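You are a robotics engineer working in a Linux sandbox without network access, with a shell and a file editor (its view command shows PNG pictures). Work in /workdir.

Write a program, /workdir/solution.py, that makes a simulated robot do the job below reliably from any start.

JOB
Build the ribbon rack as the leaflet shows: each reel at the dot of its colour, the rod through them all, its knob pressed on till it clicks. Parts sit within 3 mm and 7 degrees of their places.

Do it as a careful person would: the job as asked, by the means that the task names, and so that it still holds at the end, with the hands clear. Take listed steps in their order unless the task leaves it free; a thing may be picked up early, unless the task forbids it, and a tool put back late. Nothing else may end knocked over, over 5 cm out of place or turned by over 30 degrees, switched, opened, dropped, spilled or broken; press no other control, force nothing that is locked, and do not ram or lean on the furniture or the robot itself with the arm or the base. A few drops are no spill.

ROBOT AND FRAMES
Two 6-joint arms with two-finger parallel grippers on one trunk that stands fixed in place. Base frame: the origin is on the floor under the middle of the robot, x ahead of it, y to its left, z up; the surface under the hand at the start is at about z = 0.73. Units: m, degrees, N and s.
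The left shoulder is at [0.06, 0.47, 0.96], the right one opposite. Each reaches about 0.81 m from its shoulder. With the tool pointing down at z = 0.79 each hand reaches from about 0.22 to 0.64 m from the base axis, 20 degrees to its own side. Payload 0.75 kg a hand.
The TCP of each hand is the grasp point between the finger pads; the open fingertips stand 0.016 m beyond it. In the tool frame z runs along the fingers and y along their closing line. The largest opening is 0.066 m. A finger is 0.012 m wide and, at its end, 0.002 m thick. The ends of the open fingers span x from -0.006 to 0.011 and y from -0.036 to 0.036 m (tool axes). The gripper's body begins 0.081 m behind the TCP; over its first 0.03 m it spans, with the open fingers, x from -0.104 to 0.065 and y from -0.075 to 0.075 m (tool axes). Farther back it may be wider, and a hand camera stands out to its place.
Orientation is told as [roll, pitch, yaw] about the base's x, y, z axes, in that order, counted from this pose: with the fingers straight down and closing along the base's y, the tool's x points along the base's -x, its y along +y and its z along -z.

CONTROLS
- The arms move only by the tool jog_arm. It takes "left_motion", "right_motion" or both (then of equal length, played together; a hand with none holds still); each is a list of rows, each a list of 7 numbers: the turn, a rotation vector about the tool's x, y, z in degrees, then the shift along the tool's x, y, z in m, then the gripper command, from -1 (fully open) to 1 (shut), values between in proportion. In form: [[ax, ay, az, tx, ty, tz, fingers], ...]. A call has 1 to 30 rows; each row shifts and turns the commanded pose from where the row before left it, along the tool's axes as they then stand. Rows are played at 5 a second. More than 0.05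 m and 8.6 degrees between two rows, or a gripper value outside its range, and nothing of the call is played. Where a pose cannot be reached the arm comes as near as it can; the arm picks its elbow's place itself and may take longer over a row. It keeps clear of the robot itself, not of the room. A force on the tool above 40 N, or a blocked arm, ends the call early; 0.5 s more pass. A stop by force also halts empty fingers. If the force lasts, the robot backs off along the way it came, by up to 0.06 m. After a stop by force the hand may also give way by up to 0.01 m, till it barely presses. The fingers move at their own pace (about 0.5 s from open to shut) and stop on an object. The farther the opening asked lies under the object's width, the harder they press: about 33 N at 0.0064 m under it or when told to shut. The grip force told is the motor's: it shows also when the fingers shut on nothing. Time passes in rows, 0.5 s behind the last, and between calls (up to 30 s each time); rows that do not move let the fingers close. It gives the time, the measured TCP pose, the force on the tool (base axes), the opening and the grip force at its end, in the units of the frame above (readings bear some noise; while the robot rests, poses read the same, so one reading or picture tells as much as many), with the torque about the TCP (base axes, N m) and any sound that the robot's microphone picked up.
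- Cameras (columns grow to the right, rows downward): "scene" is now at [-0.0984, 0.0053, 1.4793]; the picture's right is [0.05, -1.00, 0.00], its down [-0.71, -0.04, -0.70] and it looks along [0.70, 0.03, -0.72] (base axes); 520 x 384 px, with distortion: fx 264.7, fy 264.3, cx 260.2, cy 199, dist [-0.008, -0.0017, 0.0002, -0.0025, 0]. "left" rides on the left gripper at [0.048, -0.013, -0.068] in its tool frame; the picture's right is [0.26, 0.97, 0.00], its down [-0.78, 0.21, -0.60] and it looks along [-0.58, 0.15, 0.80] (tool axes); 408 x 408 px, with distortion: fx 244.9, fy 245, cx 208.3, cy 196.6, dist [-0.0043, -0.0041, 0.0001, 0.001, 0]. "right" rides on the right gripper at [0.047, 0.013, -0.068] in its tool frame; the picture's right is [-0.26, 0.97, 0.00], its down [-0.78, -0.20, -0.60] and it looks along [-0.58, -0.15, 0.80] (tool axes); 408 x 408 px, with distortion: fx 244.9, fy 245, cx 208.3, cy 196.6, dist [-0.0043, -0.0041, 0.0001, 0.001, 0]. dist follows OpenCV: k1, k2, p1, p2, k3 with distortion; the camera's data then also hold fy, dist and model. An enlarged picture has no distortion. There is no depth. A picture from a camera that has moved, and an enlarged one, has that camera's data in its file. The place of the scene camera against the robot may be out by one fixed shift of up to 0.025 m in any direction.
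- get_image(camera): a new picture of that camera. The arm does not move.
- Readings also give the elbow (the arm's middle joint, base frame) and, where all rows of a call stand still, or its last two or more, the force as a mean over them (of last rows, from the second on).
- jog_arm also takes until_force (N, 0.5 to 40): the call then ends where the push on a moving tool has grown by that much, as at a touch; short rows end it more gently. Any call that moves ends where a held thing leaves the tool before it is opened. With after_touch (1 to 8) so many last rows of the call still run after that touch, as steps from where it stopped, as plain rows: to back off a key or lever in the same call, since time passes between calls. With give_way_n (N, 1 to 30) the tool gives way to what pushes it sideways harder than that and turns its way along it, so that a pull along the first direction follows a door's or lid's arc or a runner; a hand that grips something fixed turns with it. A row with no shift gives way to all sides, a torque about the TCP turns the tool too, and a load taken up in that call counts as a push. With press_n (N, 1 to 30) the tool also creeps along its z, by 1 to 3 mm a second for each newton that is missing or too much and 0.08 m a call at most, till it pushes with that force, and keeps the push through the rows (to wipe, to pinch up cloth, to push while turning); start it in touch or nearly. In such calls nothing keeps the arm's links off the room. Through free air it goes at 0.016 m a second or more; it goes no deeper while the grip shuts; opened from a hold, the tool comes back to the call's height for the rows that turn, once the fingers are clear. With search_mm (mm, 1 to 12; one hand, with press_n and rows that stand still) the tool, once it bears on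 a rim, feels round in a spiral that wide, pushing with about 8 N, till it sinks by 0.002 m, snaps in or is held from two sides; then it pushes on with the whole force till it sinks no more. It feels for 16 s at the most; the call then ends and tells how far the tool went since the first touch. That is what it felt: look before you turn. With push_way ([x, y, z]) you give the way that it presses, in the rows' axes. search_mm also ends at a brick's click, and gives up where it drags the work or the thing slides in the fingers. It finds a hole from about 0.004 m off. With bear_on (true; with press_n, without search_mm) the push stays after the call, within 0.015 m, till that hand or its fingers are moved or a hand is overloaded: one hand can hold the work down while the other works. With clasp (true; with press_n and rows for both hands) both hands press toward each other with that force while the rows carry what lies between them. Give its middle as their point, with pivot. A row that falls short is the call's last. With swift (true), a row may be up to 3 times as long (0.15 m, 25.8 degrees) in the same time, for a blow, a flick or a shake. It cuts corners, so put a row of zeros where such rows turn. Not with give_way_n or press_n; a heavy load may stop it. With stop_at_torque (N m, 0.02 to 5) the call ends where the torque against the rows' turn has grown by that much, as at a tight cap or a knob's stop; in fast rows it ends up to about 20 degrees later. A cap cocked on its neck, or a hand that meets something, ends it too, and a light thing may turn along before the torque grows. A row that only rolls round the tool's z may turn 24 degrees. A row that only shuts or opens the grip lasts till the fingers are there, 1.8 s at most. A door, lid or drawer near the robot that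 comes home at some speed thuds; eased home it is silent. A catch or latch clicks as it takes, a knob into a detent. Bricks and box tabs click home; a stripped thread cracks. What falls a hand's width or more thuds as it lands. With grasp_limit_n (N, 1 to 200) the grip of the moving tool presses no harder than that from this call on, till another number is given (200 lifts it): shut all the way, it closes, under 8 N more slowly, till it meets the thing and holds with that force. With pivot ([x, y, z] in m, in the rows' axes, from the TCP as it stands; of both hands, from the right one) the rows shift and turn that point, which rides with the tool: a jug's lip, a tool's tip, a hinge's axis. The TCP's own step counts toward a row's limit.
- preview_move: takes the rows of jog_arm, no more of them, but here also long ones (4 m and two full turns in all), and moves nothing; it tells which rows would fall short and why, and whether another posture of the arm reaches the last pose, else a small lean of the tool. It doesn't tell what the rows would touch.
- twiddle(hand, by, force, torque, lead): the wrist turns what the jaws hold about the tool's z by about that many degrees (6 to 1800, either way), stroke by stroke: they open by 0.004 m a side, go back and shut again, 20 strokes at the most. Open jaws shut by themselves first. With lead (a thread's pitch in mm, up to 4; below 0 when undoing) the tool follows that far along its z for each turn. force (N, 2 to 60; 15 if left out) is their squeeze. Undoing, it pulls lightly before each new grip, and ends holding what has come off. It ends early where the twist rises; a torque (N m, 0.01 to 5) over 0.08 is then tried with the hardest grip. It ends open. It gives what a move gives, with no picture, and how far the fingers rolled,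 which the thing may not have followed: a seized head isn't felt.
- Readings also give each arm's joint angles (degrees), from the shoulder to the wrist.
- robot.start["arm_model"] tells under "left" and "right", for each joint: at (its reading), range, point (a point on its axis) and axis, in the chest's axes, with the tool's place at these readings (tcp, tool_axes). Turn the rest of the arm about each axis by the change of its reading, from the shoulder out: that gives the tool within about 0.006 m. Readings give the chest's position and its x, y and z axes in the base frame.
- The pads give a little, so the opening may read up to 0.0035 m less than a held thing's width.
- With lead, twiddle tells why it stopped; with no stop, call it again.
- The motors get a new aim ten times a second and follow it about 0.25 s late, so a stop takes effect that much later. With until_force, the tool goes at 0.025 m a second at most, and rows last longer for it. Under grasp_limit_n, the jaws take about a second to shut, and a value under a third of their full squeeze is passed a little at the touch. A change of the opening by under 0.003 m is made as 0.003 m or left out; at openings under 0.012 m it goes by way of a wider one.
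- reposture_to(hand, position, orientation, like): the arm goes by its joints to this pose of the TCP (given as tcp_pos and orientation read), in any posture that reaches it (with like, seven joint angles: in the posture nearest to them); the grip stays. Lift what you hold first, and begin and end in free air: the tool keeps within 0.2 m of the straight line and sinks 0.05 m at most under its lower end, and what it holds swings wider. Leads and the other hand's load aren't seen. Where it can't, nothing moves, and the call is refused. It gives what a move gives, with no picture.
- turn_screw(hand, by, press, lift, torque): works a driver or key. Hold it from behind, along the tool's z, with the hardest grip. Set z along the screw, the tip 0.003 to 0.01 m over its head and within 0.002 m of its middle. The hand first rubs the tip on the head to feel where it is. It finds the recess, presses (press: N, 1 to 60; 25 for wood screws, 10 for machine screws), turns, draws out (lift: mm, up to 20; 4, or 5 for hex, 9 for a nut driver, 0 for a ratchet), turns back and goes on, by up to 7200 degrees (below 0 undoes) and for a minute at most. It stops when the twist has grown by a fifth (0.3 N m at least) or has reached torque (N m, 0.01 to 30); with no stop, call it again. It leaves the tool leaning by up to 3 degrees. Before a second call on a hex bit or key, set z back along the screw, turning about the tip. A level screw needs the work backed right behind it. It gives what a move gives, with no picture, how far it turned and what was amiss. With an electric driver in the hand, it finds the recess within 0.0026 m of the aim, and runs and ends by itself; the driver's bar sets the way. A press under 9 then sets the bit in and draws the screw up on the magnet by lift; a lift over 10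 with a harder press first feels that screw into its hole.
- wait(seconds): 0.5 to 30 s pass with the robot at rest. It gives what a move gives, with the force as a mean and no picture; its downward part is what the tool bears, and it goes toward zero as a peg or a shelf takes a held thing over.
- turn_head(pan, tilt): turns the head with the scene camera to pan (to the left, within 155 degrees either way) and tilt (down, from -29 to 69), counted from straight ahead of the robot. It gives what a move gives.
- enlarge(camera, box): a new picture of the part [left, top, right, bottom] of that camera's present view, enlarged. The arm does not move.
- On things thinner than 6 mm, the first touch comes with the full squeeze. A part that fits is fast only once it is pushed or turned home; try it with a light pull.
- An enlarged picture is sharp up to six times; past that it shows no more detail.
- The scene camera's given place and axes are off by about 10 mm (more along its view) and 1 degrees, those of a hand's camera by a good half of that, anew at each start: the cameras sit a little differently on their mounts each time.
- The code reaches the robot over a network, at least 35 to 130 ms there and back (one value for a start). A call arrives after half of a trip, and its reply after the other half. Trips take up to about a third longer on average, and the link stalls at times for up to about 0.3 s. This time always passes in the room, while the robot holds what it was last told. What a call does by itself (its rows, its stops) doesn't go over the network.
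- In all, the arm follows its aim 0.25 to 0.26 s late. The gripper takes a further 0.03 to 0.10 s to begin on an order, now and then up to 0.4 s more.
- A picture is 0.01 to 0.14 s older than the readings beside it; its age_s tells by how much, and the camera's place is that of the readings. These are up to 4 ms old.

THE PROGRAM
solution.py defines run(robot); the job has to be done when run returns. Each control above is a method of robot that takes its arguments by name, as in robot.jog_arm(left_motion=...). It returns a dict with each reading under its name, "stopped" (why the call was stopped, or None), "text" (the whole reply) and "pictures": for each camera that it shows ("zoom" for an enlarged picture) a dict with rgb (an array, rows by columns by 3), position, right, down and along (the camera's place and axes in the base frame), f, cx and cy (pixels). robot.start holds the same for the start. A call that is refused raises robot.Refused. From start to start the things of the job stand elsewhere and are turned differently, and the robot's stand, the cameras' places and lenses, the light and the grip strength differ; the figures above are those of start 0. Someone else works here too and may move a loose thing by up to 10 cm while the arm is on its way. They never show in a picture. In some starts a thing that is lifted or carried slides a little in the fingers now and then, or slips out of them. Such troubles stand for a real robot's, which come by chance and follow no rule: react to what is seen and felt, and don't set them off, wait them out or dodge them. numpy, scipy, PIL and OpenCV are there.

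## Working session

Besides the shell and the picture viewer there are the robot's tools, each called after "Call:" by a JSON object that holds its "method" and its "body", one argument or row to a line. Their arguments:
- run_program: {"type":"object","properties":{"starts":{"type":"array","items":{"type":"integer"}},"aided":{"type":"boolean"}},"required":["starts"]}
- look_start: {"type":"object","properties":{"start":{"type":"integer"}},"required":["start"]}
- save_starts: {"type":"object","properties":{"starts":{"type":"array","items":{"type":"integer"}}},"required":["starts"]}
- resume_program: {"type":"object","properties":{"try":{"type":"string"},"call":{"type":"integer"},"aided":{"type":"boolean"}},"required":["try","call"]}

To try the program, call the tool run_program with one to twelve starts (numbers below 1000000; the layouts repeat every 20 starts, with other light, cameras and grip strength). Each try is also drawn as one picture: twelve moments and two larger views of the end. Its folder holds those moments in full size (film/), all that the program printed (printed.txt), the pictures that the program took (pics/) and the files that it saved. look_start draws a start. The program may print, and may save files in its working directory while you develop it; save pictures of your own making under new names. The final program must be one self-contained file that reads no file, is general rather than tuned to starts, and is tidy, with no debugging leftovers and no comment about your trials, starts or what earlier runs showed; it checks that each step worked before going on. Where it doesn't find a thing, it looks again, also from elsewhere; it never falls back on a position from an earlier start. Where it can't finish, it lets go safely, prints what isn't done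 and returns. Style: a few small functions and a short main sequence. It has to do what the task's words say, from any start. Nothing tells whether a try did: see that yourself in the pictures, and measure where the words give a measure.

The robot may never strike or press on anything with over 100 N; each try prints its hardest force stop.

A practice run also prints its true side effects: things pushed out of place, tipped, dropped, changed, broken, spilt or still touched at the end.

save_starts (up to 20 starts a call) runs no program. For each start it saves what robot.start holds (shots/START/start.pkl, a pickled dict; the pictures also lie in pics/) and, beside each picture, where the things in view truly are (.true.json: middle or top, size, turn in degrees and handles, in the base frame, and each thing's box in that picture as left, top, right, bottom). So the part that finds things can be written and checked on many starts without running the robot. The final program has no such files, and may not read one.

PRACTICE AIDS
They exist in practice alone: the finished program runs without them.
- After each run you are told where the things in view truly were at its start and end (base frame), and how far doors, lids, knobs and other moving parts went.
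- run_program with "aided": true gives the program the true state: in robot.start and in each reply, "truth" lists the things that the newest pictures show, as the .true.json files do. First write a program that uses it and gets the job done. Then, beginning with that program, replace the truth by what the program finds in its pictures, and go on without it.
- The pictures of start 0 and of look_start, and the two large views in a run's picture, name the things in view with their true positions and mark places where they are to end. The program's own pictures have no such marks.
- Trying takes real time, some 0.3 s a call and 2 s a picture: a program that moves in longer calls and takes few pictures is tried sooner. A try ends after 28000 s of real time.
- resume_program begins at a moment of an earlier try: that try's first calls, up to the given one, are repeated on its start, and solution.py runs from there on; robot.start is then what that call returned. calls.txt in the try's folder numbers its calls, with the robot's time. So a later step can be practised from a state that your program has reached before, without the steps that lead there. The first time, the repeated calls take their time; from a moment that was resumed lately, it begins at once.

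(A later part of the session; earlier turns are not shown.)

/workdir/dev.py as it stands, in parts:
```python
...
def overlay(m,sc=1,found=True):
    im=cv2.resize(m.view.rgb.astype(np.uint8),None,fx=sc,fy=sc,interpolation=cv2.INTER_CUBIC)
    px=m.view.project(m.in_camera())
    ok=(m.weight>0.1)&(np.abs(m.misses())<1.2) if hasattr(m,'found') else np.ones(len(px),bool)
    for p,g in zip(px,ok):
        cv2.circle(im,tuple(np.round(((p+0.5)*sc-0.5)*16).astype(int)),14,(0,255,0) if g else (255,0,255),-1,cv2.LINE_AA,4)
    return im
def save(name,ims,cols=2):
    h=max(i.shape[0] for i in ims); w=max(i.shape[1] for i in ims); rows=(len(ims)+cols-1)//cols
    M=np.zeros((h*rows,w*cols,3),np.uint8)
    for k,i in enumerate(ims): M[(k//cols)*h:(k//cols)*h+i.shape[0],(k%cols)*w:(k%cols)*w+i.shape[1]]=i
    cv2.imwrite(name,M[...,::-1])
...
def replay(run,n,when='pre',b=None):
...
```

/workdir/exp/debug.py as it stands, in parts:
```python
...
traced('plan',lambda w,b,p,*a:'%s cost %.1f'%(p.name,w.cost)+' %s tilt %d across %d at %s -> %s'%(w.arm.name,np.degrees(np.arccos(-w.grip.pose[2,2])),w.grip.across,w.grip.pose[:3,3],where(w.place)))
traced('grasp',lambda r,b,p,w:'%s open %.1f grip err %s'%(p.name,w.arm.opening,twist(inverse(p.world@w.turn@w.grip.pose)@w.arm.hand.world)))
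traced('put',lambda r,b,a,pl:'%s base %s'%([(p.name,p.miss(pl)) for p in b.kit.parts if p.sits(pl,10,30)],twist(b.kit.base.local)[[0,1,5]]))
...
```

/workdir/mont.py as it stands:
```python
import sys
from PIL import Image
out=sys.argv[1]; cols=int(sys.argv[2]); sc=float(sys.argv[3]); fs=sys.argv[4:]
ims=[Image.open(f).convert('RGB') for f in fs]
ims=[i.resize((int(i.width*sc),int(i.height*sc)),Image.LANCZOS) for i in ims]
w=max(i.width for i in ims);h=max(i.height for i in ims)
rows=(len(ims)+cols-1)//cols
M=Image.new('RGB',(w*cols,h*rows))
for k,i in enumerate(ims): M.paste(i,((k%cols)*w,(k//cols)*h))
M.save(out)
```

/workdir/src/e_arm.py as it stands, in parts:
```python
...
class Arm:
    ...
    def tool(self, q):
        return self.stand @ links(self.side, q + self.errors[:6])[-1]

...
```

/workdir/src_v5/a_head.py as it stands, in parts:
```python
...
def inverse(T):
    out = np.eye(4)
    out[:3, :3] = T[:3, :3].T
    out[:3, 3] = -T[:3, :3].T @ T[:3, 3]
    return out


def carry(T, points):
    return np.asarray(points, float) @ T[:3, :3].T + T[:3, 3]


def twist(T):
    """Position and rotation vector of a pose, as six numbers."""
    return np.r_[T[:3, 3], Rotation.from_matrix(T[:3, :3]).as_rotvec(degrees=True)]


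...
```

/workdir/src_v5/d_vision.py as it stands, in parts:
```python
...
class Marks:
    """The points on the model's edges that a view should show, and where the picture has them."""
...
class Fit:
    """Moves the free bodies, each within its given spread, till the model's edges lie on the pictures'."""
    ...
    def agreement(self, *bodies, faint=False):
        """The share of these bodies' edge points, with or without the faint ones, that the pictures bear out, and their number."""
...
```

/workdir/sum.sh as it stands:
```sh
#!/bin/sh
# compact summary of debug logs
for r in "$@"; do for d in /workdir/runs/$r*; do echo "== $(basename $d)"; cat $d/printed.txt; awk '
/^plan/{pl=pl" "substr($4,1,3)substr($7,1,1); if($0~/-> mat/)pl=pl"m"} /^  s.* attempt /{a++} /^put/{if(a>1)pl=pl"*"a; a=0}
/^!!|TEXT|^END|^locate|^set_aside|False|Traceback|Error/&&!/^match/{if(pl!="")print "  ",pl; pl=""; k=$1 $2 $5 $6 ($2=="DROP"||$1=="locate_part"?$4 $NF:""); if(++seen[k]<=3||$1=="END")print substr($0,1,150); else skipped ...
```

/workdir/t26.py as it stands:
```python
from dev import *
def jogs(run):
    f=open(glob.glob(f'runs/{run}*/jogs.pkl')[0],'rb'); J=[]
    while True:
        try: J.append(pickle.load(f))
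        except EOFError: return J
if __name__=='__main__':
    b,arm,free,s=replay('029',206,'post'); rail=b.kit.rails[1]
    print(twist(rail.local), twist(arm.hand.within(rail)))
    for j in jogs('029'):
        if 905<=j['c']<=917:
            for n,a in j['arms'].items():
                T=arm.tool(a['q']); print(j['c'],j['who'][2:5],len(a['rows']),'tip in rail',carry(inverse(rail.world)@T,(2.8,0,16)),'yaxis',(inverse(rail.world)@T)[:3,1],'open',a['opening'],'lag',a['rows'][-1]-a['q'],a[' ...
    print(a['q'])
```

```bash
cd /workdir && N=14 ./sum.sh 038; head -60 runs/038_start52/log.txt | cut -c1-220; echo; cat runs/038_start55/log.txt | cut -c1-240
```

```text
== 038_start101
    endr endl endr divr*2 divl divr divr divr divr reel reel reel reel reel reel rodrm rodl knolm knolm knor
   TEXT 853 heard: snap
    rair rail
END c959 1530s
== 038_start52
Stopped: the base keeps going astray. Not in place: 2 x end, 5 x divider, 6 x reel, 1 x rod, 1 x knob, 2 x rail
!! grasp c44 63s Missing base
!! draw_base c44 63s Missing base
!! grasp c65 94s Missing base
!! draw_base c65 94s Missing base
!! grasp c98 140s Missing base
!! draw_base c98 140s Missing base
!! work c532 760s Stuck the base keeps going astray
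END c536 765s
(42 repeats)
== 038_start55
Stopped: no hand can bring the end to its place. Not in place: 2 x end, 5 x divider, 6 x reel, 1 x rod, 1 x knob, 2 x rail
    endr endl
   TEXT 103 stopped in row 5 (left hand): the held thing left the tool; the commanded pose is now the measured one
!! put c104 167s Missing end
locate_part c115 196s end base [ 47.8 118.9  37.6  89.0   3.7 -13.9] world middle [567.6  58.4 777.2]
!! plan c115 202s Stuck no hand can bring the end to its place
!! plan c115 208s Stuck no hand can bring the end to its place
!! plan c115 214s Stuck no hand can bring the end to its place
!! work c115 221s Stuck no hand can bring the end to its place
END c117 238s
(1 repeats)
== 038_start59
    endr endl endr divr divl divr divl divr divl divr divl divr reel reel reel reel reel reel*2 rodlm rodl knolm knor
   TEXT 933 heard: snap
    rail rail
END c1042 1716s
find_mat c5 4s True [413.1  26.7  -1.7]
find_base c6 5s True [ 90.0   5.4 -11.5]
calibrate c8 8s True [ 47.8 -10.1 -73.2]
  s001 c9 survey l 0.93 | hand 6.0/3.7
  s002 c11 survey l 0.88 | hand 9.5/0.7
  s003 c13 survey l 0.90 | hand 3.6/0.3
calibrate c15 20s True [ 51.5  19.3 -77.4]
  s004 c16 survey r 0.97 | hand 10.2/1.7
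  s005 c18 survey r 0.85 | hand 2.0/0.2
  s006 c20 survey r 0.95 | hand 0.8/0.0
find_base c21 30s True [ 90.2   5.5 -11.6]
  s007 c24 colour_costs l 0.95 | hand 2.6/0.3 | base 0.3/0.0 (0.98 42)
colour_costs c24 34s re0.16/0.70 pi0.08/0.69 ye0.20/0.63 bl0.17/0.66 pu0.14/0.70 gr0.16/0.69
  s008 c27 colour_costs l 0.89 | hand 3.8/0.6 | base 0.1/0.0 (0.88 623)
  s009 c30 colour_costs l 0.89 | hand 1.9/0.3 | base 0.0/0.0 (0.88 688)
colour_costs c30 42s pu0.11/0.70 ye0.59/0.11 re0.11/0.70 ye0.56/0.07 gr0.13/0.70 ye0.61/0.06 ye0.13/0.70 ye0.63/0.05 bl0.10/0.70 ye0.64/0.06 pi0.07/0.70 ye0.68/0.06
match_reels c30 42s [4, 0, 5, 2, 3, 1] False
  s010 c33 grasp r 0.91 | hand 0.6/0.1 | base 0.1/0.1 (0.96 221)
  s011 c34 grasp l 0.95 | hand 3.3/0.3 | base 0.2/0.0 (0.95 431)
  s012 c36 grasp l 0.95 | hand 0.6/0.1 | base 0.0/0.0 (0.95 393)
!! grasp c44 63s Missing base
!! draw_base c44 63s Missing base
find_base c49 70s True [ 89.7   6.2 -11.7]
  s013 c52 grasp r 0.92 | hand 0.2/0.1 | base 0.3/0.1 (0.98 213)
  s014 c53 grasp l 0.96 | hand 1.1/0.1 | base 0.1/0.1 (0.96 438)
  s015 c55 grasp l 0.94 | hand 0.6/0.1 | base 0.1/0.0 (0.94 388)
!! grasp c65 94s Missing base
!! draw_base c65 94s Missing base
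find_base c70 101s True [ 89.2   6.9 -11.8]
  s016 c73 grasp r 0.93 | hand 0.2/0.1 | base 0.3/0.0 (0.98 221)
  s017 c74 grasp l 0.96 | hand 1.0/0.2 | base 0.1/0.0 (0.96 436)
  s018 c76 grasp l 0.95 | hand 2.5/0.6 | base 13.1/0.4 (0.95 390)
  s019 c85 grasp l 0.98 | hand 5.9/0.4 | base 3.8/0.4 (0.98 395)
!! grasp c98 140s Missing base
!! draw_base c98 140s Missing base
find_base c103 148s True [ 77.5  27.8 -11.7]
  s020 c106 grasp r 0.93 | hand 0.3/0.1 | base 0.3/0.1 (0.96 218)
  s021 c107 grasp l 0.96 | hand 2.8/0.3 | base 0.1/0.1 (0.96 434)
  s022 c109 grasp l 0.96 | hand 0.5/0.1 | base 0.2/0.0 (0.96 354)
!! grasp c118 168s Missing base
!! draw_base c118 168s Missing base
find_base c123 175s True [ 77.2  29.0 -11.8]
  s023 c126 grasp r 0.92 | hand 0.3/0.0 | base 0.3/0.1 (0.98 209)
  s024 c127 grasp l 0.95 | hand 0.5/0.1 | base 0.2/0.1 (0.95 427)
  s025 c129 grasp l 0.96 | hand 0.2/0.1 | base 0.1/0.0 (0.95 364)
!! grasp c138 196s Missing base
!! draw_base c138 196s Missing base
find_base c143 203s True [ 76.4  30.2 -11.7]
  s026 c146 grasp r 0.92 | hand 0.2/0.0 | base 0.2/0.1 (0.96 213)
  s027 c147 grasp l 0.96 | hand 0.4/0.2 | base 0.1/0.1 (0.96 423)
  s028 c149 grasp l 0.95 | hand 0.5/0.2 | base 0.1/0.0 (0.95 359)
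!! grasp c158 226s Missing base
!! draw_base c158 226s Missing base
find_base c163 232s True [ 76.2  30.9 -11.7]
  s029 c166 grasp r 0.92 | hand 0.2/0.0 | base 0.2/0.1 (0.96 208)
  s030 c167 grasp l 0.96 | hand 0.8/0.0 | base 0.2/0.1 (0.96 419)
  s031 c169 grasp l 0.95 | hand 0.7/0.2 | base 0.1/0.0 (0.95 376)
!! grasp c181 256s Missing base
!! draw_base c181 256s Missing base
find_base c186 263s True [ 75.9  31.6 -11.8]

find_mat c5 4s True [470.0 -49.1   1.3]
find_base c6 6s True [82.1 48.4  2.5]
calibrate c8 9s True [ 47.0 -10.8 -62.1]
  s001 c9 survey l 0.93 | hand 4.3/4.3
  s002 c11 survey l 0.88 | hand 2.6/0.5
  s003 c13 survey l 0.93 | hand 0.5/0.2
calibrate c15 21s True [ 47.0  17.4 -62.2]
  s004 c16 survey r 0.97 | hand 4.2/2.5
  s005 c18 survey r 0.85 | hand 1.7/0.4
  s006 c20 survey r 0.95 | hand 0.7/0.1
find_base c21 31s True [82.4 48.3  2.5]
  s007 c24 colour_costs l 0.92 | hand 1.3/0.3 | base 0.7/0.0 (0.98 107)
colour_costs c24 34s re0.16/0.70 pi0.16/0.68 ye0.25/0.63 bl0.12/0.70 pu0.17/0.70 gr0.19/0.69
  s008 c27 colour_costs l 0.89 | hand 2.4/0.3 | base 0.1/0.0 (0.96 527)
  s009 c30 colour_costs l 0.89 | hand 0.8/0.1 | base 0.0/0.0 (0.95 686)
colour_costs c30 42s pu0.07/0.70 ye0.59/0.08 re0.07/0.70 ye0.63/0.04 gr0.11/0.70 ye0.67/0.04 ye0.12/0.70 ye0.68/0.05 bl0.08/0.70 ye0.70/0.08 pi0.10/0.70 pi0.70/0.09
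match_reels c30 42s [4, 0, 5, 2, 3, 1] False
  s010 c33 grasp l 0.93 | hand 1.4/0.2 | base 0.2/0.1 (0.99 311)
  s011 c34 grasp r 0.97 | hand 1.2/0.4 | base 0.1/0.0 (0.97 310)
  s012 c36 grasp r 0.96 | hand 0.9/0.3 | base 0.1/0.1 (0.96 275)
grasp c45 60s base open 21.7 grip err [-0.0  0.2  0.0  0.0 -0.0 -0.2]
find_base c51 84s True [54.7 13.3 -0.2]
plan c51 84s end cost 11.2 right tilt 42 across 6 at [-8.6  0.0 43.8] -> base [ 0.0 34.0 20.0  0.0  0.0  0.0]
  s013 c54 grasp l 0.92 | hand 0.6/0.1 | base 0.3/0.1 (1.00 233)
  s014 c55 grasp r 0.91 | hand 0.8/0.2 | end 0.5/0.3 (0.77 73) | base 0.7/0.1 (0.98 59)
  s015 c57 grasp r 0.86 | hand 0.5/0.1 | end 0.7/0.5 (0.73 109) | base 0.2/0.2 (0.91 33)
grasp c62 99s end open 5.1 grip err [-0.8  0.9  1.2 -0.3 -0.1  0.1]
  s016 c63 take r 0.82 | hand 0.6/0.1 | end 1.1/0.8 (0.70 91) | base 0.2/0.0 (1.00 19)
  s017 c69 attempt r 0.95 | hand 0.6/0.1 | grasp 0.6/0.8 (0.83 253) | base 0.5/0.2 (0.98 825) miss [ 0.7 -5.2 60.3 -1.1  1.1 -0.8]
  s018 c72 lower_plate r 0.91 | hand 0.5/0.2 | grasp 0.6/0.3 (0.74 333) | base 0.0/0.0 (0.98 610) miss [ 2.7 -1.2 17.8  6.5 -6.9 -0.6]
  s019 c78 seated r 0.91 | hand 0.3/0.1 | grasp 0.2/0.4 (0.71 276) | base 0.0/0.0 (0.99 607) miss [-0.2  0.0 -0.2  0.5 -0.2 -0.1]
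  s020 c82 put r 0.94 | hand 0.2/0.1 | end 0.3/1.2 (0.79 273) | base 0.1/0.0 (0.99 728)
put c82 135s [('end', array([-0.1, -0.2, -0.3, -0.6,  0.1, -0.5]))] base [54.9 13.1 -0.2]
plan c82 135s end cost 5.1 left tilt 50 across 6 at [-10.5   0.0  42.4] -> base [  0.0 102.0  20.0   0.0   0.0   0.0]
  s021 c87 grasp r 0.91 | hand 1.1/0.3 | base 0.2/0.1 (0.97 318)
  s022 c88 grasp l 0.95 | hand 1.3/0.7 | end 0.6/0.5 (0.83 30) | base 0.3/0.1 (0.96 212)
  s023 c90 grasp l 0.94 | hand 0.7/0.1 | end 0.5/0.4 (0.64 58) | base 0.2/0.1 (1.00 292)
grasp c95 153s end open 5.1 grip err [-0.5 -0.3  1.1 -0.1  0.2 -0.4]
  s024 c96 take l 0.88 | hand 0.2/0.1 | end 0.5/0.3 (0.59 76) | base 0.1/0.1 (0.97 238)
  s025 c102 attempt l 0.89 | hand 1.3/0.1 | grasp 0.2/0.9 (0.85 75) | base 0.6/0.2 (0.96 326) miss [ 0.7 -3.0 72.8 -1.1 -0.6 -0.1]
   TEXT 103 stopped in row 5 (left hand): the held thing left the tool; the commanded pose is now the measured one
!! put c104 167s Missing end
  s026 c107 locate_part r 0.90 | hand 1.5/0.2
  s027 c111 locate_part l 0.86 | hand 1.0/0.1
  s028 c115 locate_part l 0.89 | hand 0.7/0.1
  s029 confirm 196s 0.75 (0.78 449) mat [103.0 132.1  37.6  89.0   3.7 -13.9] [567.6  58.4 777.2]
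locate_part c115 196s end base [ 47.8 118.9  37.6  89.0   3.7 -13.9] world middle [567.6  58.4 777.2]
!! plan c115 202s Stuck no hand can bring the end to its place
!! plan c115 208s Stuck no hand can bring the end to its place
!! plan c115 214s Stuck no hand can bring the end to its place
!! plan c115 221s Stuck no hand can bring the end to its place
!! work c115 221s Stuck no hand can bring the end to its place
END c117 238s
```

```bash
cd /workdir && python3 mont.py pics/m1.png 3 1 runs/038_start52/s012* runs/038_start52/s015* runs/038_start52/s018* runs/038_start52/s019* runs/038_start52/s022* runs/038_start52/s011*; cat > t54.py <<'EOF'
from t26 import *
run,n,c0,c1=sys.argv[1],*map(int,sys.argv[2:5])
b,arm,free,s=replay(run,n,'post'); base=b.kit.base
print('errors',arm.errors, 'base',twist(base.world))
for j in jogs(run):
    if c0<=j['c']<=c1:
        for nm,a in j['arms'].items():
            ar=b.left if nm=='left' else b.right
            T=inverse(base.world)@ar.tool(a['q']); print(j['c'],nm[0],j['who'][2:4],len(a['rows']),'tip',carry(T,(2.8,0,16)).round(1),'z',T[:3,2].round(2),'x',T[:3,0].round(2),'open %.1f'%a['opening'],'q',a['q'].round(1),'lag',(a['rows'][-1]-a['q']).round(1),a['force'])
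EOF
python3 t54.py 038_start52 12 34 46
```

```text
errors [  0.03   1.03  -1.34  -2.19  -0.04  -1.12 -13.29   6.56   5.83  -0.65] base [503.5   29.09 739.     0.     0.   -13.36]
35 l ['glide', 'grasp'] 5 tip [-30.9  17.8  60.7] z [ 0.5   0.   -0.87] x [-0.87  0.   -0.5 ] open 32.0 q [ 50.3  43.4  76.7 -26.4  39.5  57.4] lag [-0.3  0.5 -0.1 -0.1 -0.5  0.6] [-2.1, 2.9, 0.8]
37 l ['glide', 'grasp'] 4 tip [-23.7  18.   47.5] z [ 0.5  -0.01 -0.87] x [-0.87 -0.   -0.5 ] open 32.0 q [ 49.6  45.6  75.4 -26.6  38.   57.8] lag [-0.2  0.8 -0.7 -0.2  0.3  0.2] [-1.7, 2.2, -0.4]
38 l ['glide', 'grasp'] 3 tip [-17.2  15.4  38.4] z [ 0.5  -0.   -0.87] x [-0.87 -0.01 -0.5 ] open 32.0 q [ 49.5  47.9  72.9 -26.6  38.2  57.9] lag [-0.5  0.6  0.1 -0.1 -0.3 -0.5] [-2.5, 2.2, 1.1]
39 l ['glide', 'settle'] 2 tip [-16.7  15.1  37.9] z [ 0.51 -0.01 -0.86] x [-0.86 -0.   -0.51] open 31.7 q [ 49.5  47.9  73.1 -27.   37.7  57.9] lag [-0.4 -0.3  0.7  0.2  0.2 -0.5] [1.6, -4.1, 1.2]
40 l ['glide', 'settle'] 2 tip [-17.9  15.4  37.8] z [ 0.5  -0.   -0.87] x [-0.87 -0.   -0.5 ] open 31.7 q [ 49.6  47.8  73.1 -26.8  38.1  57.8] lag [-0.5 -0.8  0.7  0.2 -0.  -0.3] [3.0, -4.2, -1.1]
41 l ['glide', 'settle'] 2 tip [-18.6  15.9  37.8] z [ 0.5  -0.   -0.87] x [-0.87 -0.   -0.5 ] open 31.7 q [ 49.5  47.7  73.3 -26.7  38.1  57.7] lag [-0.5 -0.7  0.5  0.1 -0.2 -0.2] [1.3, -3.3, 0.4]
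42 l ['grasp', 'g'] 2 tip [-18.9  15.4  37.9] z [ 0.5  -0.   -0.87] x [-0.87 -0.   -0.5 ] open 26.9 q [ 49.6  47.7  73.4 -26.6  38.   57.7] lag [-0.5 -0.6  0.4  0.  -0.1 -0.2] [2.1, -4.3, 0.0]
43 l ['let_go', 'grasp'] 2 tip [-19.4  16.1  37.9] z [ 0.5  -0.   -0.87] x [-0.87 -0.   -0.5 ] open 31.7 q [ 49.5  47.6  73.5 -26.5  38.   57.7] lag [-0.4 -0.5  0.2 -0.1 -0.1 -0.2] [1.9, -3.4, -0.7]
44 l ['glide', 'let_go'] 7 tip [-37.2  17.2  60.3] z [ 0.49  0.   -0.87] x [-0.87 -0.   -0.49] open 32.0 q [ 50.7  42.7  78.2 -26.8  39.1  58.8] lag [ 0.2 -1.1  0.1  0.5  0.3 -0.4] [3.3, -2.7, -1.3]
45 l ['glide', 'lift'] 5 tip [-38.6  18.1  75.2] z [ 0.49  0.   -0.87] x [-0.87 -0.01 -0.49] open 32.0 q [ 50.7  41.   78.1 -25.5  40.9  57.4] lag [ 0.3 -0.6 -0.7 -0.1  0.  -0.2] [0.4, -0.2, -1.9]
46 l ['glide', 'lift'] 5 tip [-41.   19.1 112. ] z [ 0.48  0.01 -0.88] x [-0.88 -0.   -0.48] open 32.0 q [ 50.7  37.4  76.9 -22.7  45.7  53.8] lag [ 0.3 -0.7 -0.7 -0.3 -0.1  0. ] [0.0, 0.2, -0.9]
```

View /workdir/pics/m1.png

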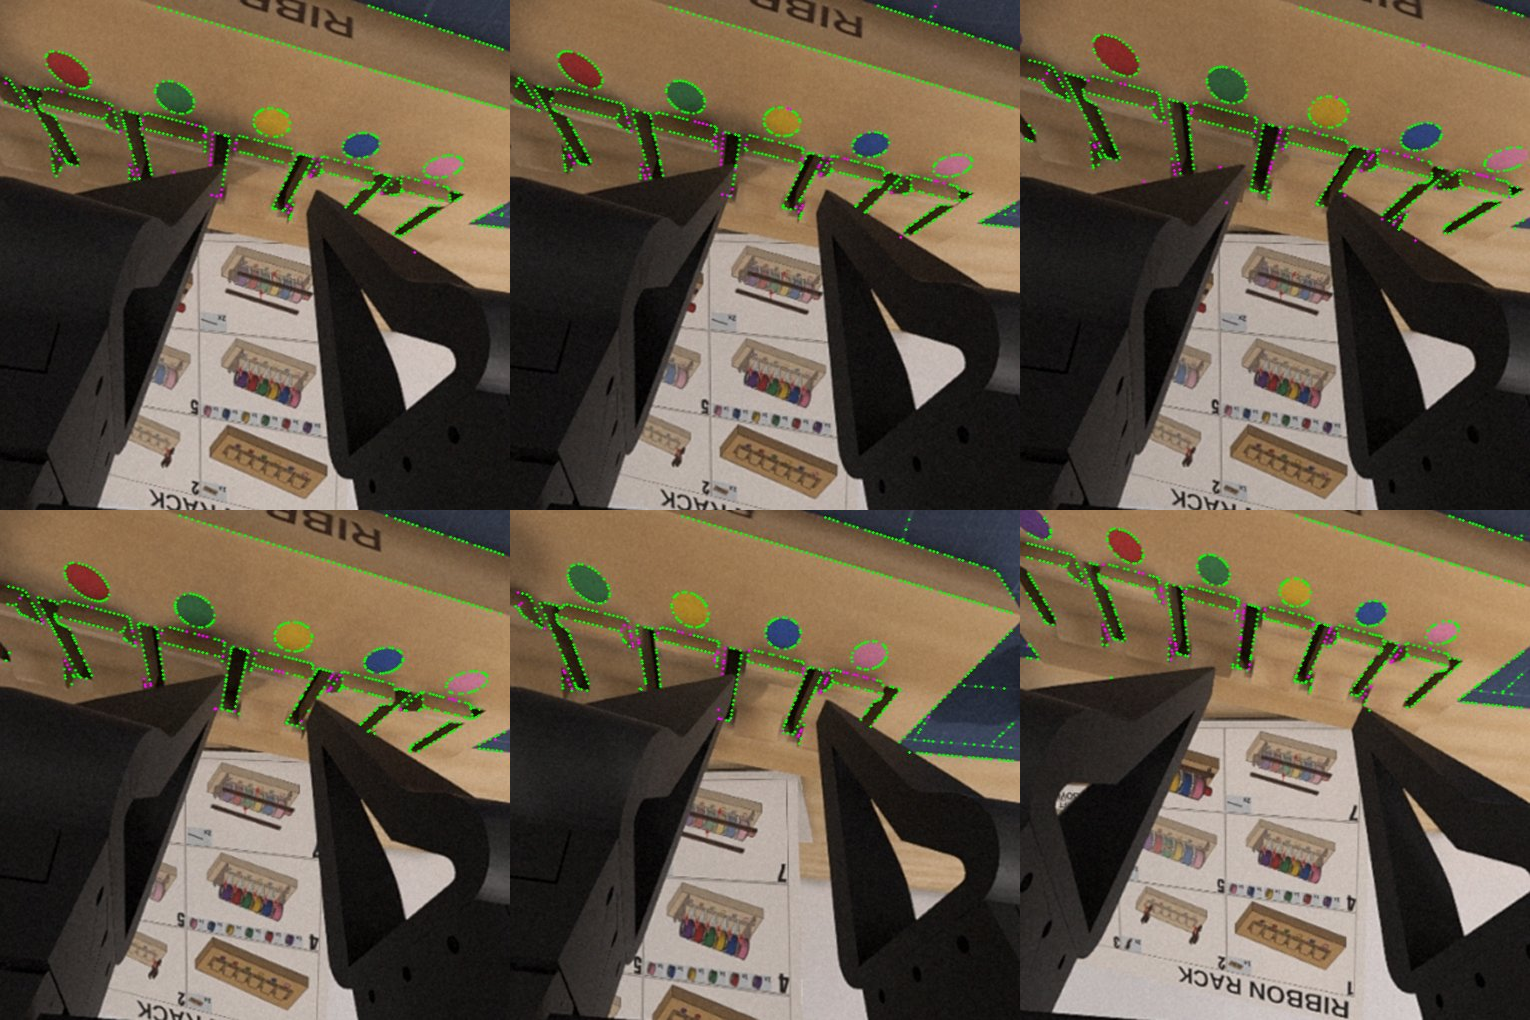

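```bash
cd /workdir && cat > t55.py <<'EOF'
from t26 import *
ims=[]
for run,n in [a.split(':') for a in sys.argv[1:]]:
    b,arm,free,s=replay(run,int(n),'post'); v=b.views[0]
    m=Marks(v,b.bodies,arm.fingers) if False else None
    f=Fit([v],b.bodies,{arm.camera:[.001]*6},arm.fingers,(3,))
    print(run,n,arm.name,twist(arm.camera.local),twist(inverse(arm.camera.given)@arm.camera.local),f.agreement(),'finger y',arm.fingers[1].local[1,3])
    ims.append(overlay(f.marks[0],2)[150:,:])
save('pics/m1.png',ims,2)
EOF
python3 t55.py 038_start52:12 038_start52:10 038_start55:12 038_start52:1; cat src/d_vision.py
```

```text
038_start52 12 left [ 47.77 -10.15 -73.21 -31.08 -25.16  72.81] [ 2.43  3.09 -4.75 -0.59 -1.04  0.21] (np.float64(0.21621621621621623), np.int64(74)) finger y 16.0
038_start52 10 right [ 51.48  19.3  -77.41 -26.   -33.51 101.02] [  5.4    2.2  -10.89  -0.18   0.03   0.4 ] (np.float64(0.958904109589041), np.int64(73)) finger y 32.95
038_start55 12 right [ 47.    17.39 -62.2  -26.04 -32.99 101.12] [ 4.69 -3.02  4.19  0.16  0.3   0.51] (np.float64(0.9629629629629629), np.int64(27)) finger y 15.95
038_start52 1 left [ 47.77 -10.15 -73.21 -31.08 -25.16  72.81] [ 2.43  3.09 -4.75 -0.59 -1.04  0.21] (np.float64(0.8157894736842105), np.int64(76)) finger y 32.95
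# ---------------------------------------------------------------- fitting the shapes to pictures

class View:
    """One picture, freed of distortion, and the camera body that took it."""

    def __init__(self, picture, camera):
        self.camera = camera
        self.f, self.centre = picture['f'], np.array([picture['cx'], picture['cy']])
        rgb = np.ascontiguousarray(picture['rgb'])
        if 'dist' in picture:
            lens = np.array([[self.f, 0, self.centre[0]], [0, picture['fy'], self.centre[1]], [0, 0, 1]])
            ideal = lens.copy()
            ideal[1, 1] = self.f
            maps = cv2.initUndistortRectifyMap(lens, np.array(picture['dist'], float), None, ideal,
                                               rgb.shape[1::-1], cv2.CV_32FC1)
            rgb = cv2.remap(rgb, *maps, cv2.INTER_CUBIC, borderMode=cv2.BORDER_REPLICATE)
        self.rgb = rgb.astype(np.float32)
        self.size = np.array(rgb.shape[1::-1])

    def project(self, points):
        """Pixels of points given in the camera's frame."""
        return self.f * points[..., :2] / np.maximum(points[..., 2:], 1e-3) + self.centre

    def inside(self, pixels, margin=2):
        return ((pixels > margin) & (pixels < self.size - 1 - margin)).all(-1)

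    def colours(self, pixels):
        flat = pixels.reshape(len(pixels), -1, 2).astype(np.float32)
        found = cv2.remap(self.rgb, flat[..., 0], flat[..., 1], cv2.INTER_LINEAR, borderMode=cv2.BORDER_REPLICATE)
        return found.reshape(pixels.shape[:-1] + (3,))

    def cast(self, bodies, pixels):
        return cast(bodies, self.camera.world, np.c_[(pixels - self.centre) / self.f, np.ones(len(pixels))])


class Camera(Body):
    """One of the robot's cameras; `carrier` is the pose that the readings give for what it rides on."""

    def __init__(self, robot, name, parent=None, carrier=np.eye(4)):
        picture = robot.get_image(camera=name)['pictures'][name]
        axes = Rotation.from_matrix(np.c_[picture['right'], picture['down'], picture['along']])
        given = pose(np.array(picture['position']) * 1000, axes.as_rotvec(degrees=True))
        super().__init__(name, (), parent, inverse(carrier) @ given)
        self.robot, self.given, self.first = robot, self.local, View(picture, self)

    def view(self):
        return View(self.robot.get_image(camera=self.name)['pictures'][self.name], self)

    def close_view(self, point, width):
        """An enlarged picture of about this width round a point of the world."""
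        point = carry(inverse(self.world), point)
        size = int(np.clip(width * self.first.f / np.linalg.norm(point), 70, 380))
        left, top = (int(c) for c in np.clip(self.first.project(point) - size / 2, 0, self.first.size - size))
        reply = self.robot.enlarge(camera=self.name, box=[left, top, left + size, top + size])
        return View(reply['pictures']['zoom'], self)


class Marks:
    """The points on the model's edges that a view should show, and where the picture has them."""

    def __init__(self, view, bodies, wanted, gap=4):
        self.view, self.bodies = view, bodies
        rows = np.vstack([self.candidates(n, body, gap) for n, body in enumerate(bodies) if body in wanted])
        owner, point, pixel, across, distance, line = (rows[:, 0].astype(int), rows[:, 1:4], rows[:, 4:6],
                                                      rows[:, 6:8], rows[:, 8], rows[:, 9] > 0)
        probes = pixel + across * np.array([0, -0.5, 0.5, -2.2, 2.2])[:, None, None]
        depth, paint, normal, _ = (a.reshape((5, len(rows)) + a.shape[1:])
                                   for a in view.cast(bodies, probes.reshape(-1, 2)))
        seen = (depth[:3].max(0) > distance - 0.6) & (depth[0] > distance - 0.6)
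        steady = (paint[1] == paint[3]) & (paint[2] == paint[4]) & (paint[1:3] != UNKNOWN).all(0)
        crease = (paint[1] == paint[2]) & ((normal[1] * normal[2]).sum(1) < 0.8)
        shows = np.where(line, (paint == MAT).all(0), (paint[1] != paint[2]) | crease)
        keep = seen & steady & shows
        self.owner, self.point, self.across, self.line = owner[keep], point[keep], across[keep], line[keep]
        self.sides = paint[1:3, keep]
        self.plain = ~self.line & (crease[keep] | np.isin(self.sides, (HOLE, DOT)).any(0))

    def candidates(self, number, body, gap):
        T = body.within(self.view.camera)
        sight = inverse(T)[:3, 3] - body.edges[:, :3]
        first, second = body.edges[:, 6:9], body.edges[:, 9:12]
        faces = (first * sight).sum(1) > 0, (second * sight).sum(1) > 0
        bend = (first * second).sum(1)
        edges = body.edges[(faces[0] != faces[1]) | (faces[0] & faces[1] & ((bend < 0.8) | (bend > 0.9999)))]
        at = carry(T, edges[:, :3])
        pixel = self.view.project(at)
        along = self.view.project(at + edges[:, 3:6] @ T[:3, :3].T * 0.1) - pixel
        across = unit(along[:, ::-1] * (1, -1))
        long_enough = np.linalg.norm(along, axis=1) * at[:, 2] / self.view.f > 0.025
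        rows = np.c_[np.full(len(at), number), edges[:, :3], pixel, across, np.linalg.norm(at, axis=1),
                     (edges[:, 6:9] * edges[:, 9:12]).sum(1) > 0.9999]
        rows = rows[self.view.inside(pixel, 4) & (at[:, 2] > 15) & long_enough]
        cell = np.floor(rows[:, 4:6] / (gap * (1 + rows[:, 9:10]))) @ (1, 4096)
        return rows[np.unique(cell * 64 + np.floor(np.abs(rows[:, 6]) * 3), return_index=True)[1]]

    def in_camera(self):
        frames = np.array([body.within(self.view.camera) for body in self.bodies])[self.owner]
        return np.einsum('nij,nj->ni', frames[:, :3, :3], self.point) + frames[:, :3, 3]

    def way(self):
        """The change of colour expected across each edge; brightness counts little, since shade alters it."""
        expected = PAINT_LOGS[self.sides[1]] - PAINT_LOGS[self.sides[0]]
        return unit(expected - 0.75 * expected.mean(1, keepdims=True))

    def search(self, reach):
        """Looks up to `reach` pixels to both sides of each point for an edge of the expected colours."""
        pixel = self.view.project(self.in_camera())
        steps = np.arange(-2 * reach - 6, 2 * reach + 7) / 2
        line = pixel[:, None] + steps[:, None] * self.across[:, None]
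        along = self.across[:, None, ::-1] * (1, -1)
        rgb = sum(self.view.colours(line + k * along) for k in (-1.2, 0, 1.2)) / 3
        log = np.log(rgb + 25)
        before, after = (log[:, 1:-11] + log[:, 3:-9]) / 2, (log[:, 9:-3] + log[:, 11:-1]) / 2
        way, change = self.way(), after - before
        score = np.einsum('nsc,nc->ns', change, way)
        score -= 0.5 * np.linalg.norm(hue(change) - hue(way)[:, None] * score[..., None], axis=2)
        slope = np.abs(np.einsum('nsc,nc->ns', rgb[:, 7:-5] - rgb[:, 5:-7], unit(
            change[np.arange(len(score)), score.argmax(1)])))
        plain_slope = np.linalg.norm(rgb[:, 7:-5] - rgb[:, 5:-7], axis=2)
        browner = np.where(self.sides[1] == BROWN, 1, -1)[:, None] * (change @ (0.5, -1, 0.5))
        alike = np.isin(self.sides, (WOOD, BROWN)).all(0) & ~self.plain
        score = np.where(alike[:, None], 1.5 * browner + 0.25 * np.abs(change.mean(2)), score)
        ridge = (log[:, 6:-6] - np.maximum(before, after)).mean(2) * 6
        score = np.where(self.plain[:, None], np.linalg.norm(log[:, 8:-4] - log[:, 4:-8], axis=2) * 0.6, score)
        score = np.where(self.line[:, None], ridge, score)
        slope = np.where(self.plain[:, None], plain_slope, slope)
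        slope = np.where(self.line[:, None], (2 * log[:, 6:-6] - before - after).mean(2), slope)
        steps = steps[6:-6]
        rows = np.arange(len(score))
        best = (score * (1 - 0.3 * (steps / reach) ** 2)).argmax(1)
        strength = score[rows, best]
        close = np.abs(np.arange(len(steps)) - best[:, None]) <= 3
        peak = np.where(close, slope, -np.inf).argmax(1)
        inner = np.clip(peak, 1, len(steps) - 2)
        a, b, c = (slope[rows, inner + k] for k in (-1, 0, 1))
        shift = steps[inner] + 0.5 * np.clip((a - c) / np.minimum(2 * (a - 2 * b + c), -1e-6), -1, 1)
        self.found = pixel + shift[:, None] * self.across
        self.weight = np.clip((strength - 0.06) / 0.15, 0, 1) * (peak == inner)
        self.weight *= np.where(self.plain, 0.4 * (reach <= 4), 1) * self.view.inside(self.found)

    def misses(self):
        return ((self.view.project(self.in_camera()) - self.found) * self.across).sum(1)

    def slopes(self, free):
        """How each miss changes as each free body shifts and turns in its own frame."""
        at = self.in_camera()
        pull = np.c_[self.across, -(self.across * at[:, :2]).sum(1) / at[:, 2]] * self.view.f / at[:, 2:]
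        blocks = []
        for body in free:
            T = body.within(self.view.camera)
            sign = np.array([b.rides_on(body) for b in self.bodies])[self.owner] * 1.0
            sign -= self.view.camera.rides_on(body)
            blocks.append(sign[:, None] * np.c_[pull @ T[:3, :3],
                                                np.radians(np.cross(at - T[:3, 3], pull) @ T[:3, :3])])
        return np.hstack(blocks)


def sweep(view, bodies, wanted, body, locals_, width):
    """Puts the body at the one of these local poses where the picture's contrasts fit best; returns the score."""
    marks = Marks(view, bodies, wanted, max(5, width))
    use = ~marks.plain & ~marks.line
    if use.sum() < 8:
        return 0.0
    use = np.flatnonzero(use)[::use.sum() // 400 + 1]
    at, across, way = marks.in_camera()[use], marks.across[use], marks.way()[use]
    T = body.parent.within(view.camera) if body.parent else inverse(view.camera.world)
    moves = T @ locals_ @ inverse(T @ body.local)
    if view.camera.rides_on(body):
        moves = np.linalg.inv(moves)
    log = cv2.GaussianBlur(np.log(view.rgb + 25), (0, 0), width * 0.6)
    scores = []
    for chunk in np.array_split(moves, len(moves) // 500 + 1):
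        pixel = view.project(at @ chunk[:, :3, :3].transpose(0, 2, 1) + chunk[:, None, :3, 3])
        after, before = (cv2.remap(log, (pixel + s * width * across).astype(np.float32), None, cv2.INTER_LINEAR)
                         for s in (1, -1))
        scores.append((np.tanh(((after - before) * way).sum(2) / 0.35) * view.inside(pixel, width)).mean(1))
    scores = np.concatenate(scores)
    body.local = np.array(locals_[scores.argmax()])
    return scores.max()


def hue(log):
    return log - log.mean(-1, keepdims=True)


def unlikeness(difference):
    """The size of a difference of log colours: brightness counts least, and green against purple, which light hardly alters, most."""
    return np.linalg.norm(difference @ np.array([(0.2, 0.2, 0.2), (0.9, 0, -0.9), (1.1, -2.2, 1.1)]).T, axis=-1)


class Fit:
    """Moves the free bodies, each within its given spread, till the model's edges lie on the pictures'."""

    def __init__(self, views, bodies, free, wanted=None, reaches=(12, 7, 4, 3)):
        self.free = list(free)
        start = [body.local.copy() for body in free]
        firmness = 1 / np.maximum(np.concatenate(list(free.values())), 1e-3) ** 2
        for reach in reaches:
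            self.marks = [Marks(view, bodies, wanted or bodies, 6 if reach > 4 else 4) for view in views]
            self.marks = [m for m in self.marks if len(m.owner)]
            for m in self.marks:
                m.search(reach)
            for scale in np.array([0.6, 0.35, 0.2, 0.15]) * reach:
                matrix = np.diag(firmness)
                vector = firmness * np.concatenate([twist(inverse(s) @ b.local) for s, b in zip(start, free)])
                for m in self.marks:
                    miss, slopes = m.misses(), m.slopes(self.free)
                    weight = m.weight / (1 + (miss / scale) ** 2) ** 2 / max(1, scale) ** 2
                    matrix += slopes.T @ (slopes * weight[:, None])
                    vector += slopes.T @ (miss * weight)
                for body, step in zip(free, -np.linalg.solve(matrix, vector).reshape(-1, 6)):
                    body.local = body.local @ pose(step[:3], step[3:])
        self.covariance = np.linalg.inv(matrix)

    def agreement(self, *bodies, faint=False):
        """The share of these bodies' edge points, with or without the faint ones, that the pictures bear out, and their number."""
        good = total = 0
        for m in self.marks:
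            mine = np.isin(m.owner, [n for n, b in enumerate(m.bodies) if b in bodies or not bodies]) & (faint | ~m.plain)
            good += (mine & (m.weight > 0.3 - 0.2 * m.plain) & (np.abs(m.misses()) < 1.2)).sum()
            total += mine.sum()
        return good / max(total, 1), total

    def denies(self, body):
        """Whether the pictures should show the body, and don't."""
        share, total = self.agreement(body)
        return share * total < 0.4 * total - 5


class Sighting:
    """A picture's colours set against those that the model expects, kept as they were when it was taken."""

    def __init__(self, view, bodies):
        self.view, self.back = view, inverse(view.camera.world)
        log = np.log(cv2.GaussianBlur(view.rgb, (0, 0), 0.7)[::2, ::2] + 25)
        pixels = 2.0 * np.argwhere(np.ones(log.shape[:2]))[:, ::-1]
        depth, paint, normal, solid = (a.reshape(log.shape[:2] + a.shape[1:]) for a in view.cast(bodies, pixels))
        self.depth, self.solid = depth, solid
        tints = [np.median(log[paint == p] - PAINT_LOGS[p], 0) for p in (MAT, WOOD) if (paint == p).sum() > 200]
        untinted = log[:, :, None] - hue(np.mean(tints or [np.zeros(3)], 0))
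        self.unlike = np.min([unlikeness(untinted - np.log((np.exp(PAINT_LOGS) - 25) * light + 25))
                              for light in (0.45, 0.7, 1.1)], 0)
        usual = np.minimum(np.take_along_axis(self.unlike, paint[..., None], 2), 0.55)
        faces, face = np.unique(solid * 4096 + (normal @ (900, 130, 20)).round().astype(int), return_inverse=True)
        face = face.reshape(solid.shape)
        typical = np.stack([median(log[..., c], face, np.arange(len(faces))) for c in range(3)], -1)[face]
        foreign = np.minimum(np.minimum(usual, self.unlike[..., [BLACK]]), unlikeness(log - typical)[..., None] + 0.05)
        border = cv2.morphologyEx(paint.astype(np.uint8), cv2.MORPH_GRADIENT, np.ones((3, 3)))
        known = (paint > DOT) & (paint != BLACK) & (border == 0)
        self.evidence = np.clip((foreign - self.unlike) / 0.15, 0, 1) + np.clip((usual - self.unlike) / 0.4, -0.5, 0)
        self.evidence *= known[..., None]

    def support(self, skin, poses):
        """How well the picture bears out a part, given by points of its skin, at each of these poses."""
        T = (self.back @ poses).astype(np.float32)
        turns = T[:, :3, :3].transpose(0, 2, 1)
        at = skin[:, :3] @ turns + T[:, None, :3, 3]
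        distance = np.linalg.norm(at, axis=2)
        facing = np.maximum(0, -(skin[:, 3:6] @ turns * at).sum(2) / distance)
        pixel = self.view.project(at)
        column, row = np.moveaxis(np.clip(pixel / 2 + 0.5, 0, self.view.size // 2 - 1).astype(int), 2, 0)
        shows = self.view.inside(pixel) & (distance < self.depth[row, column] + 3)
        return (facing * shows * self.evidence[row, column, skin[:, 6].astype(int)]).mean(1) * 4

    def hints(self, skin, turns):
        """Poses with these turns that put some point of the skin on a likely pixel, resting on what is behind it."""
        likely = np.maximum(self.evidence[..., np.unique(skin[:, 6]).astype(int)].max(2), 0) * (self.depth < 1500)
        likely = (cv2.blur(likely, (3, 3)) ** 3 * likely).ravel() + 1e-9
        row, column = np.divmod(RANDOM.choice(len(likely), len(turns), p=likely / likely.sum()), self.depth.shape[1])
        eye = inverse(self.back)[:3, 3]
        rays = unit(np.c_[(2 * np.c_[column, row] - self.view.centre) / self.view.f, np.ones(len(row))]) @ self.back[:3, :3]
        points = skin[:200, :3] @ turns[:, :3, :3].transpose(0, 2, 1)
        chosen = points[np.arange(len(turns)), RANDOM.integers(200, size=len(turns))]
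        height = chosen[:, 2] - points[..., 2].min(1)
        reach = np.minimum(self.depth[row, column], 1500) - height / np.maximum(-rays[:, 2], 0.2)
        poses = turns.copy()
        poses[:, :3, 3] = eye + rays * reach[:, None] - chosen
        return poses
```

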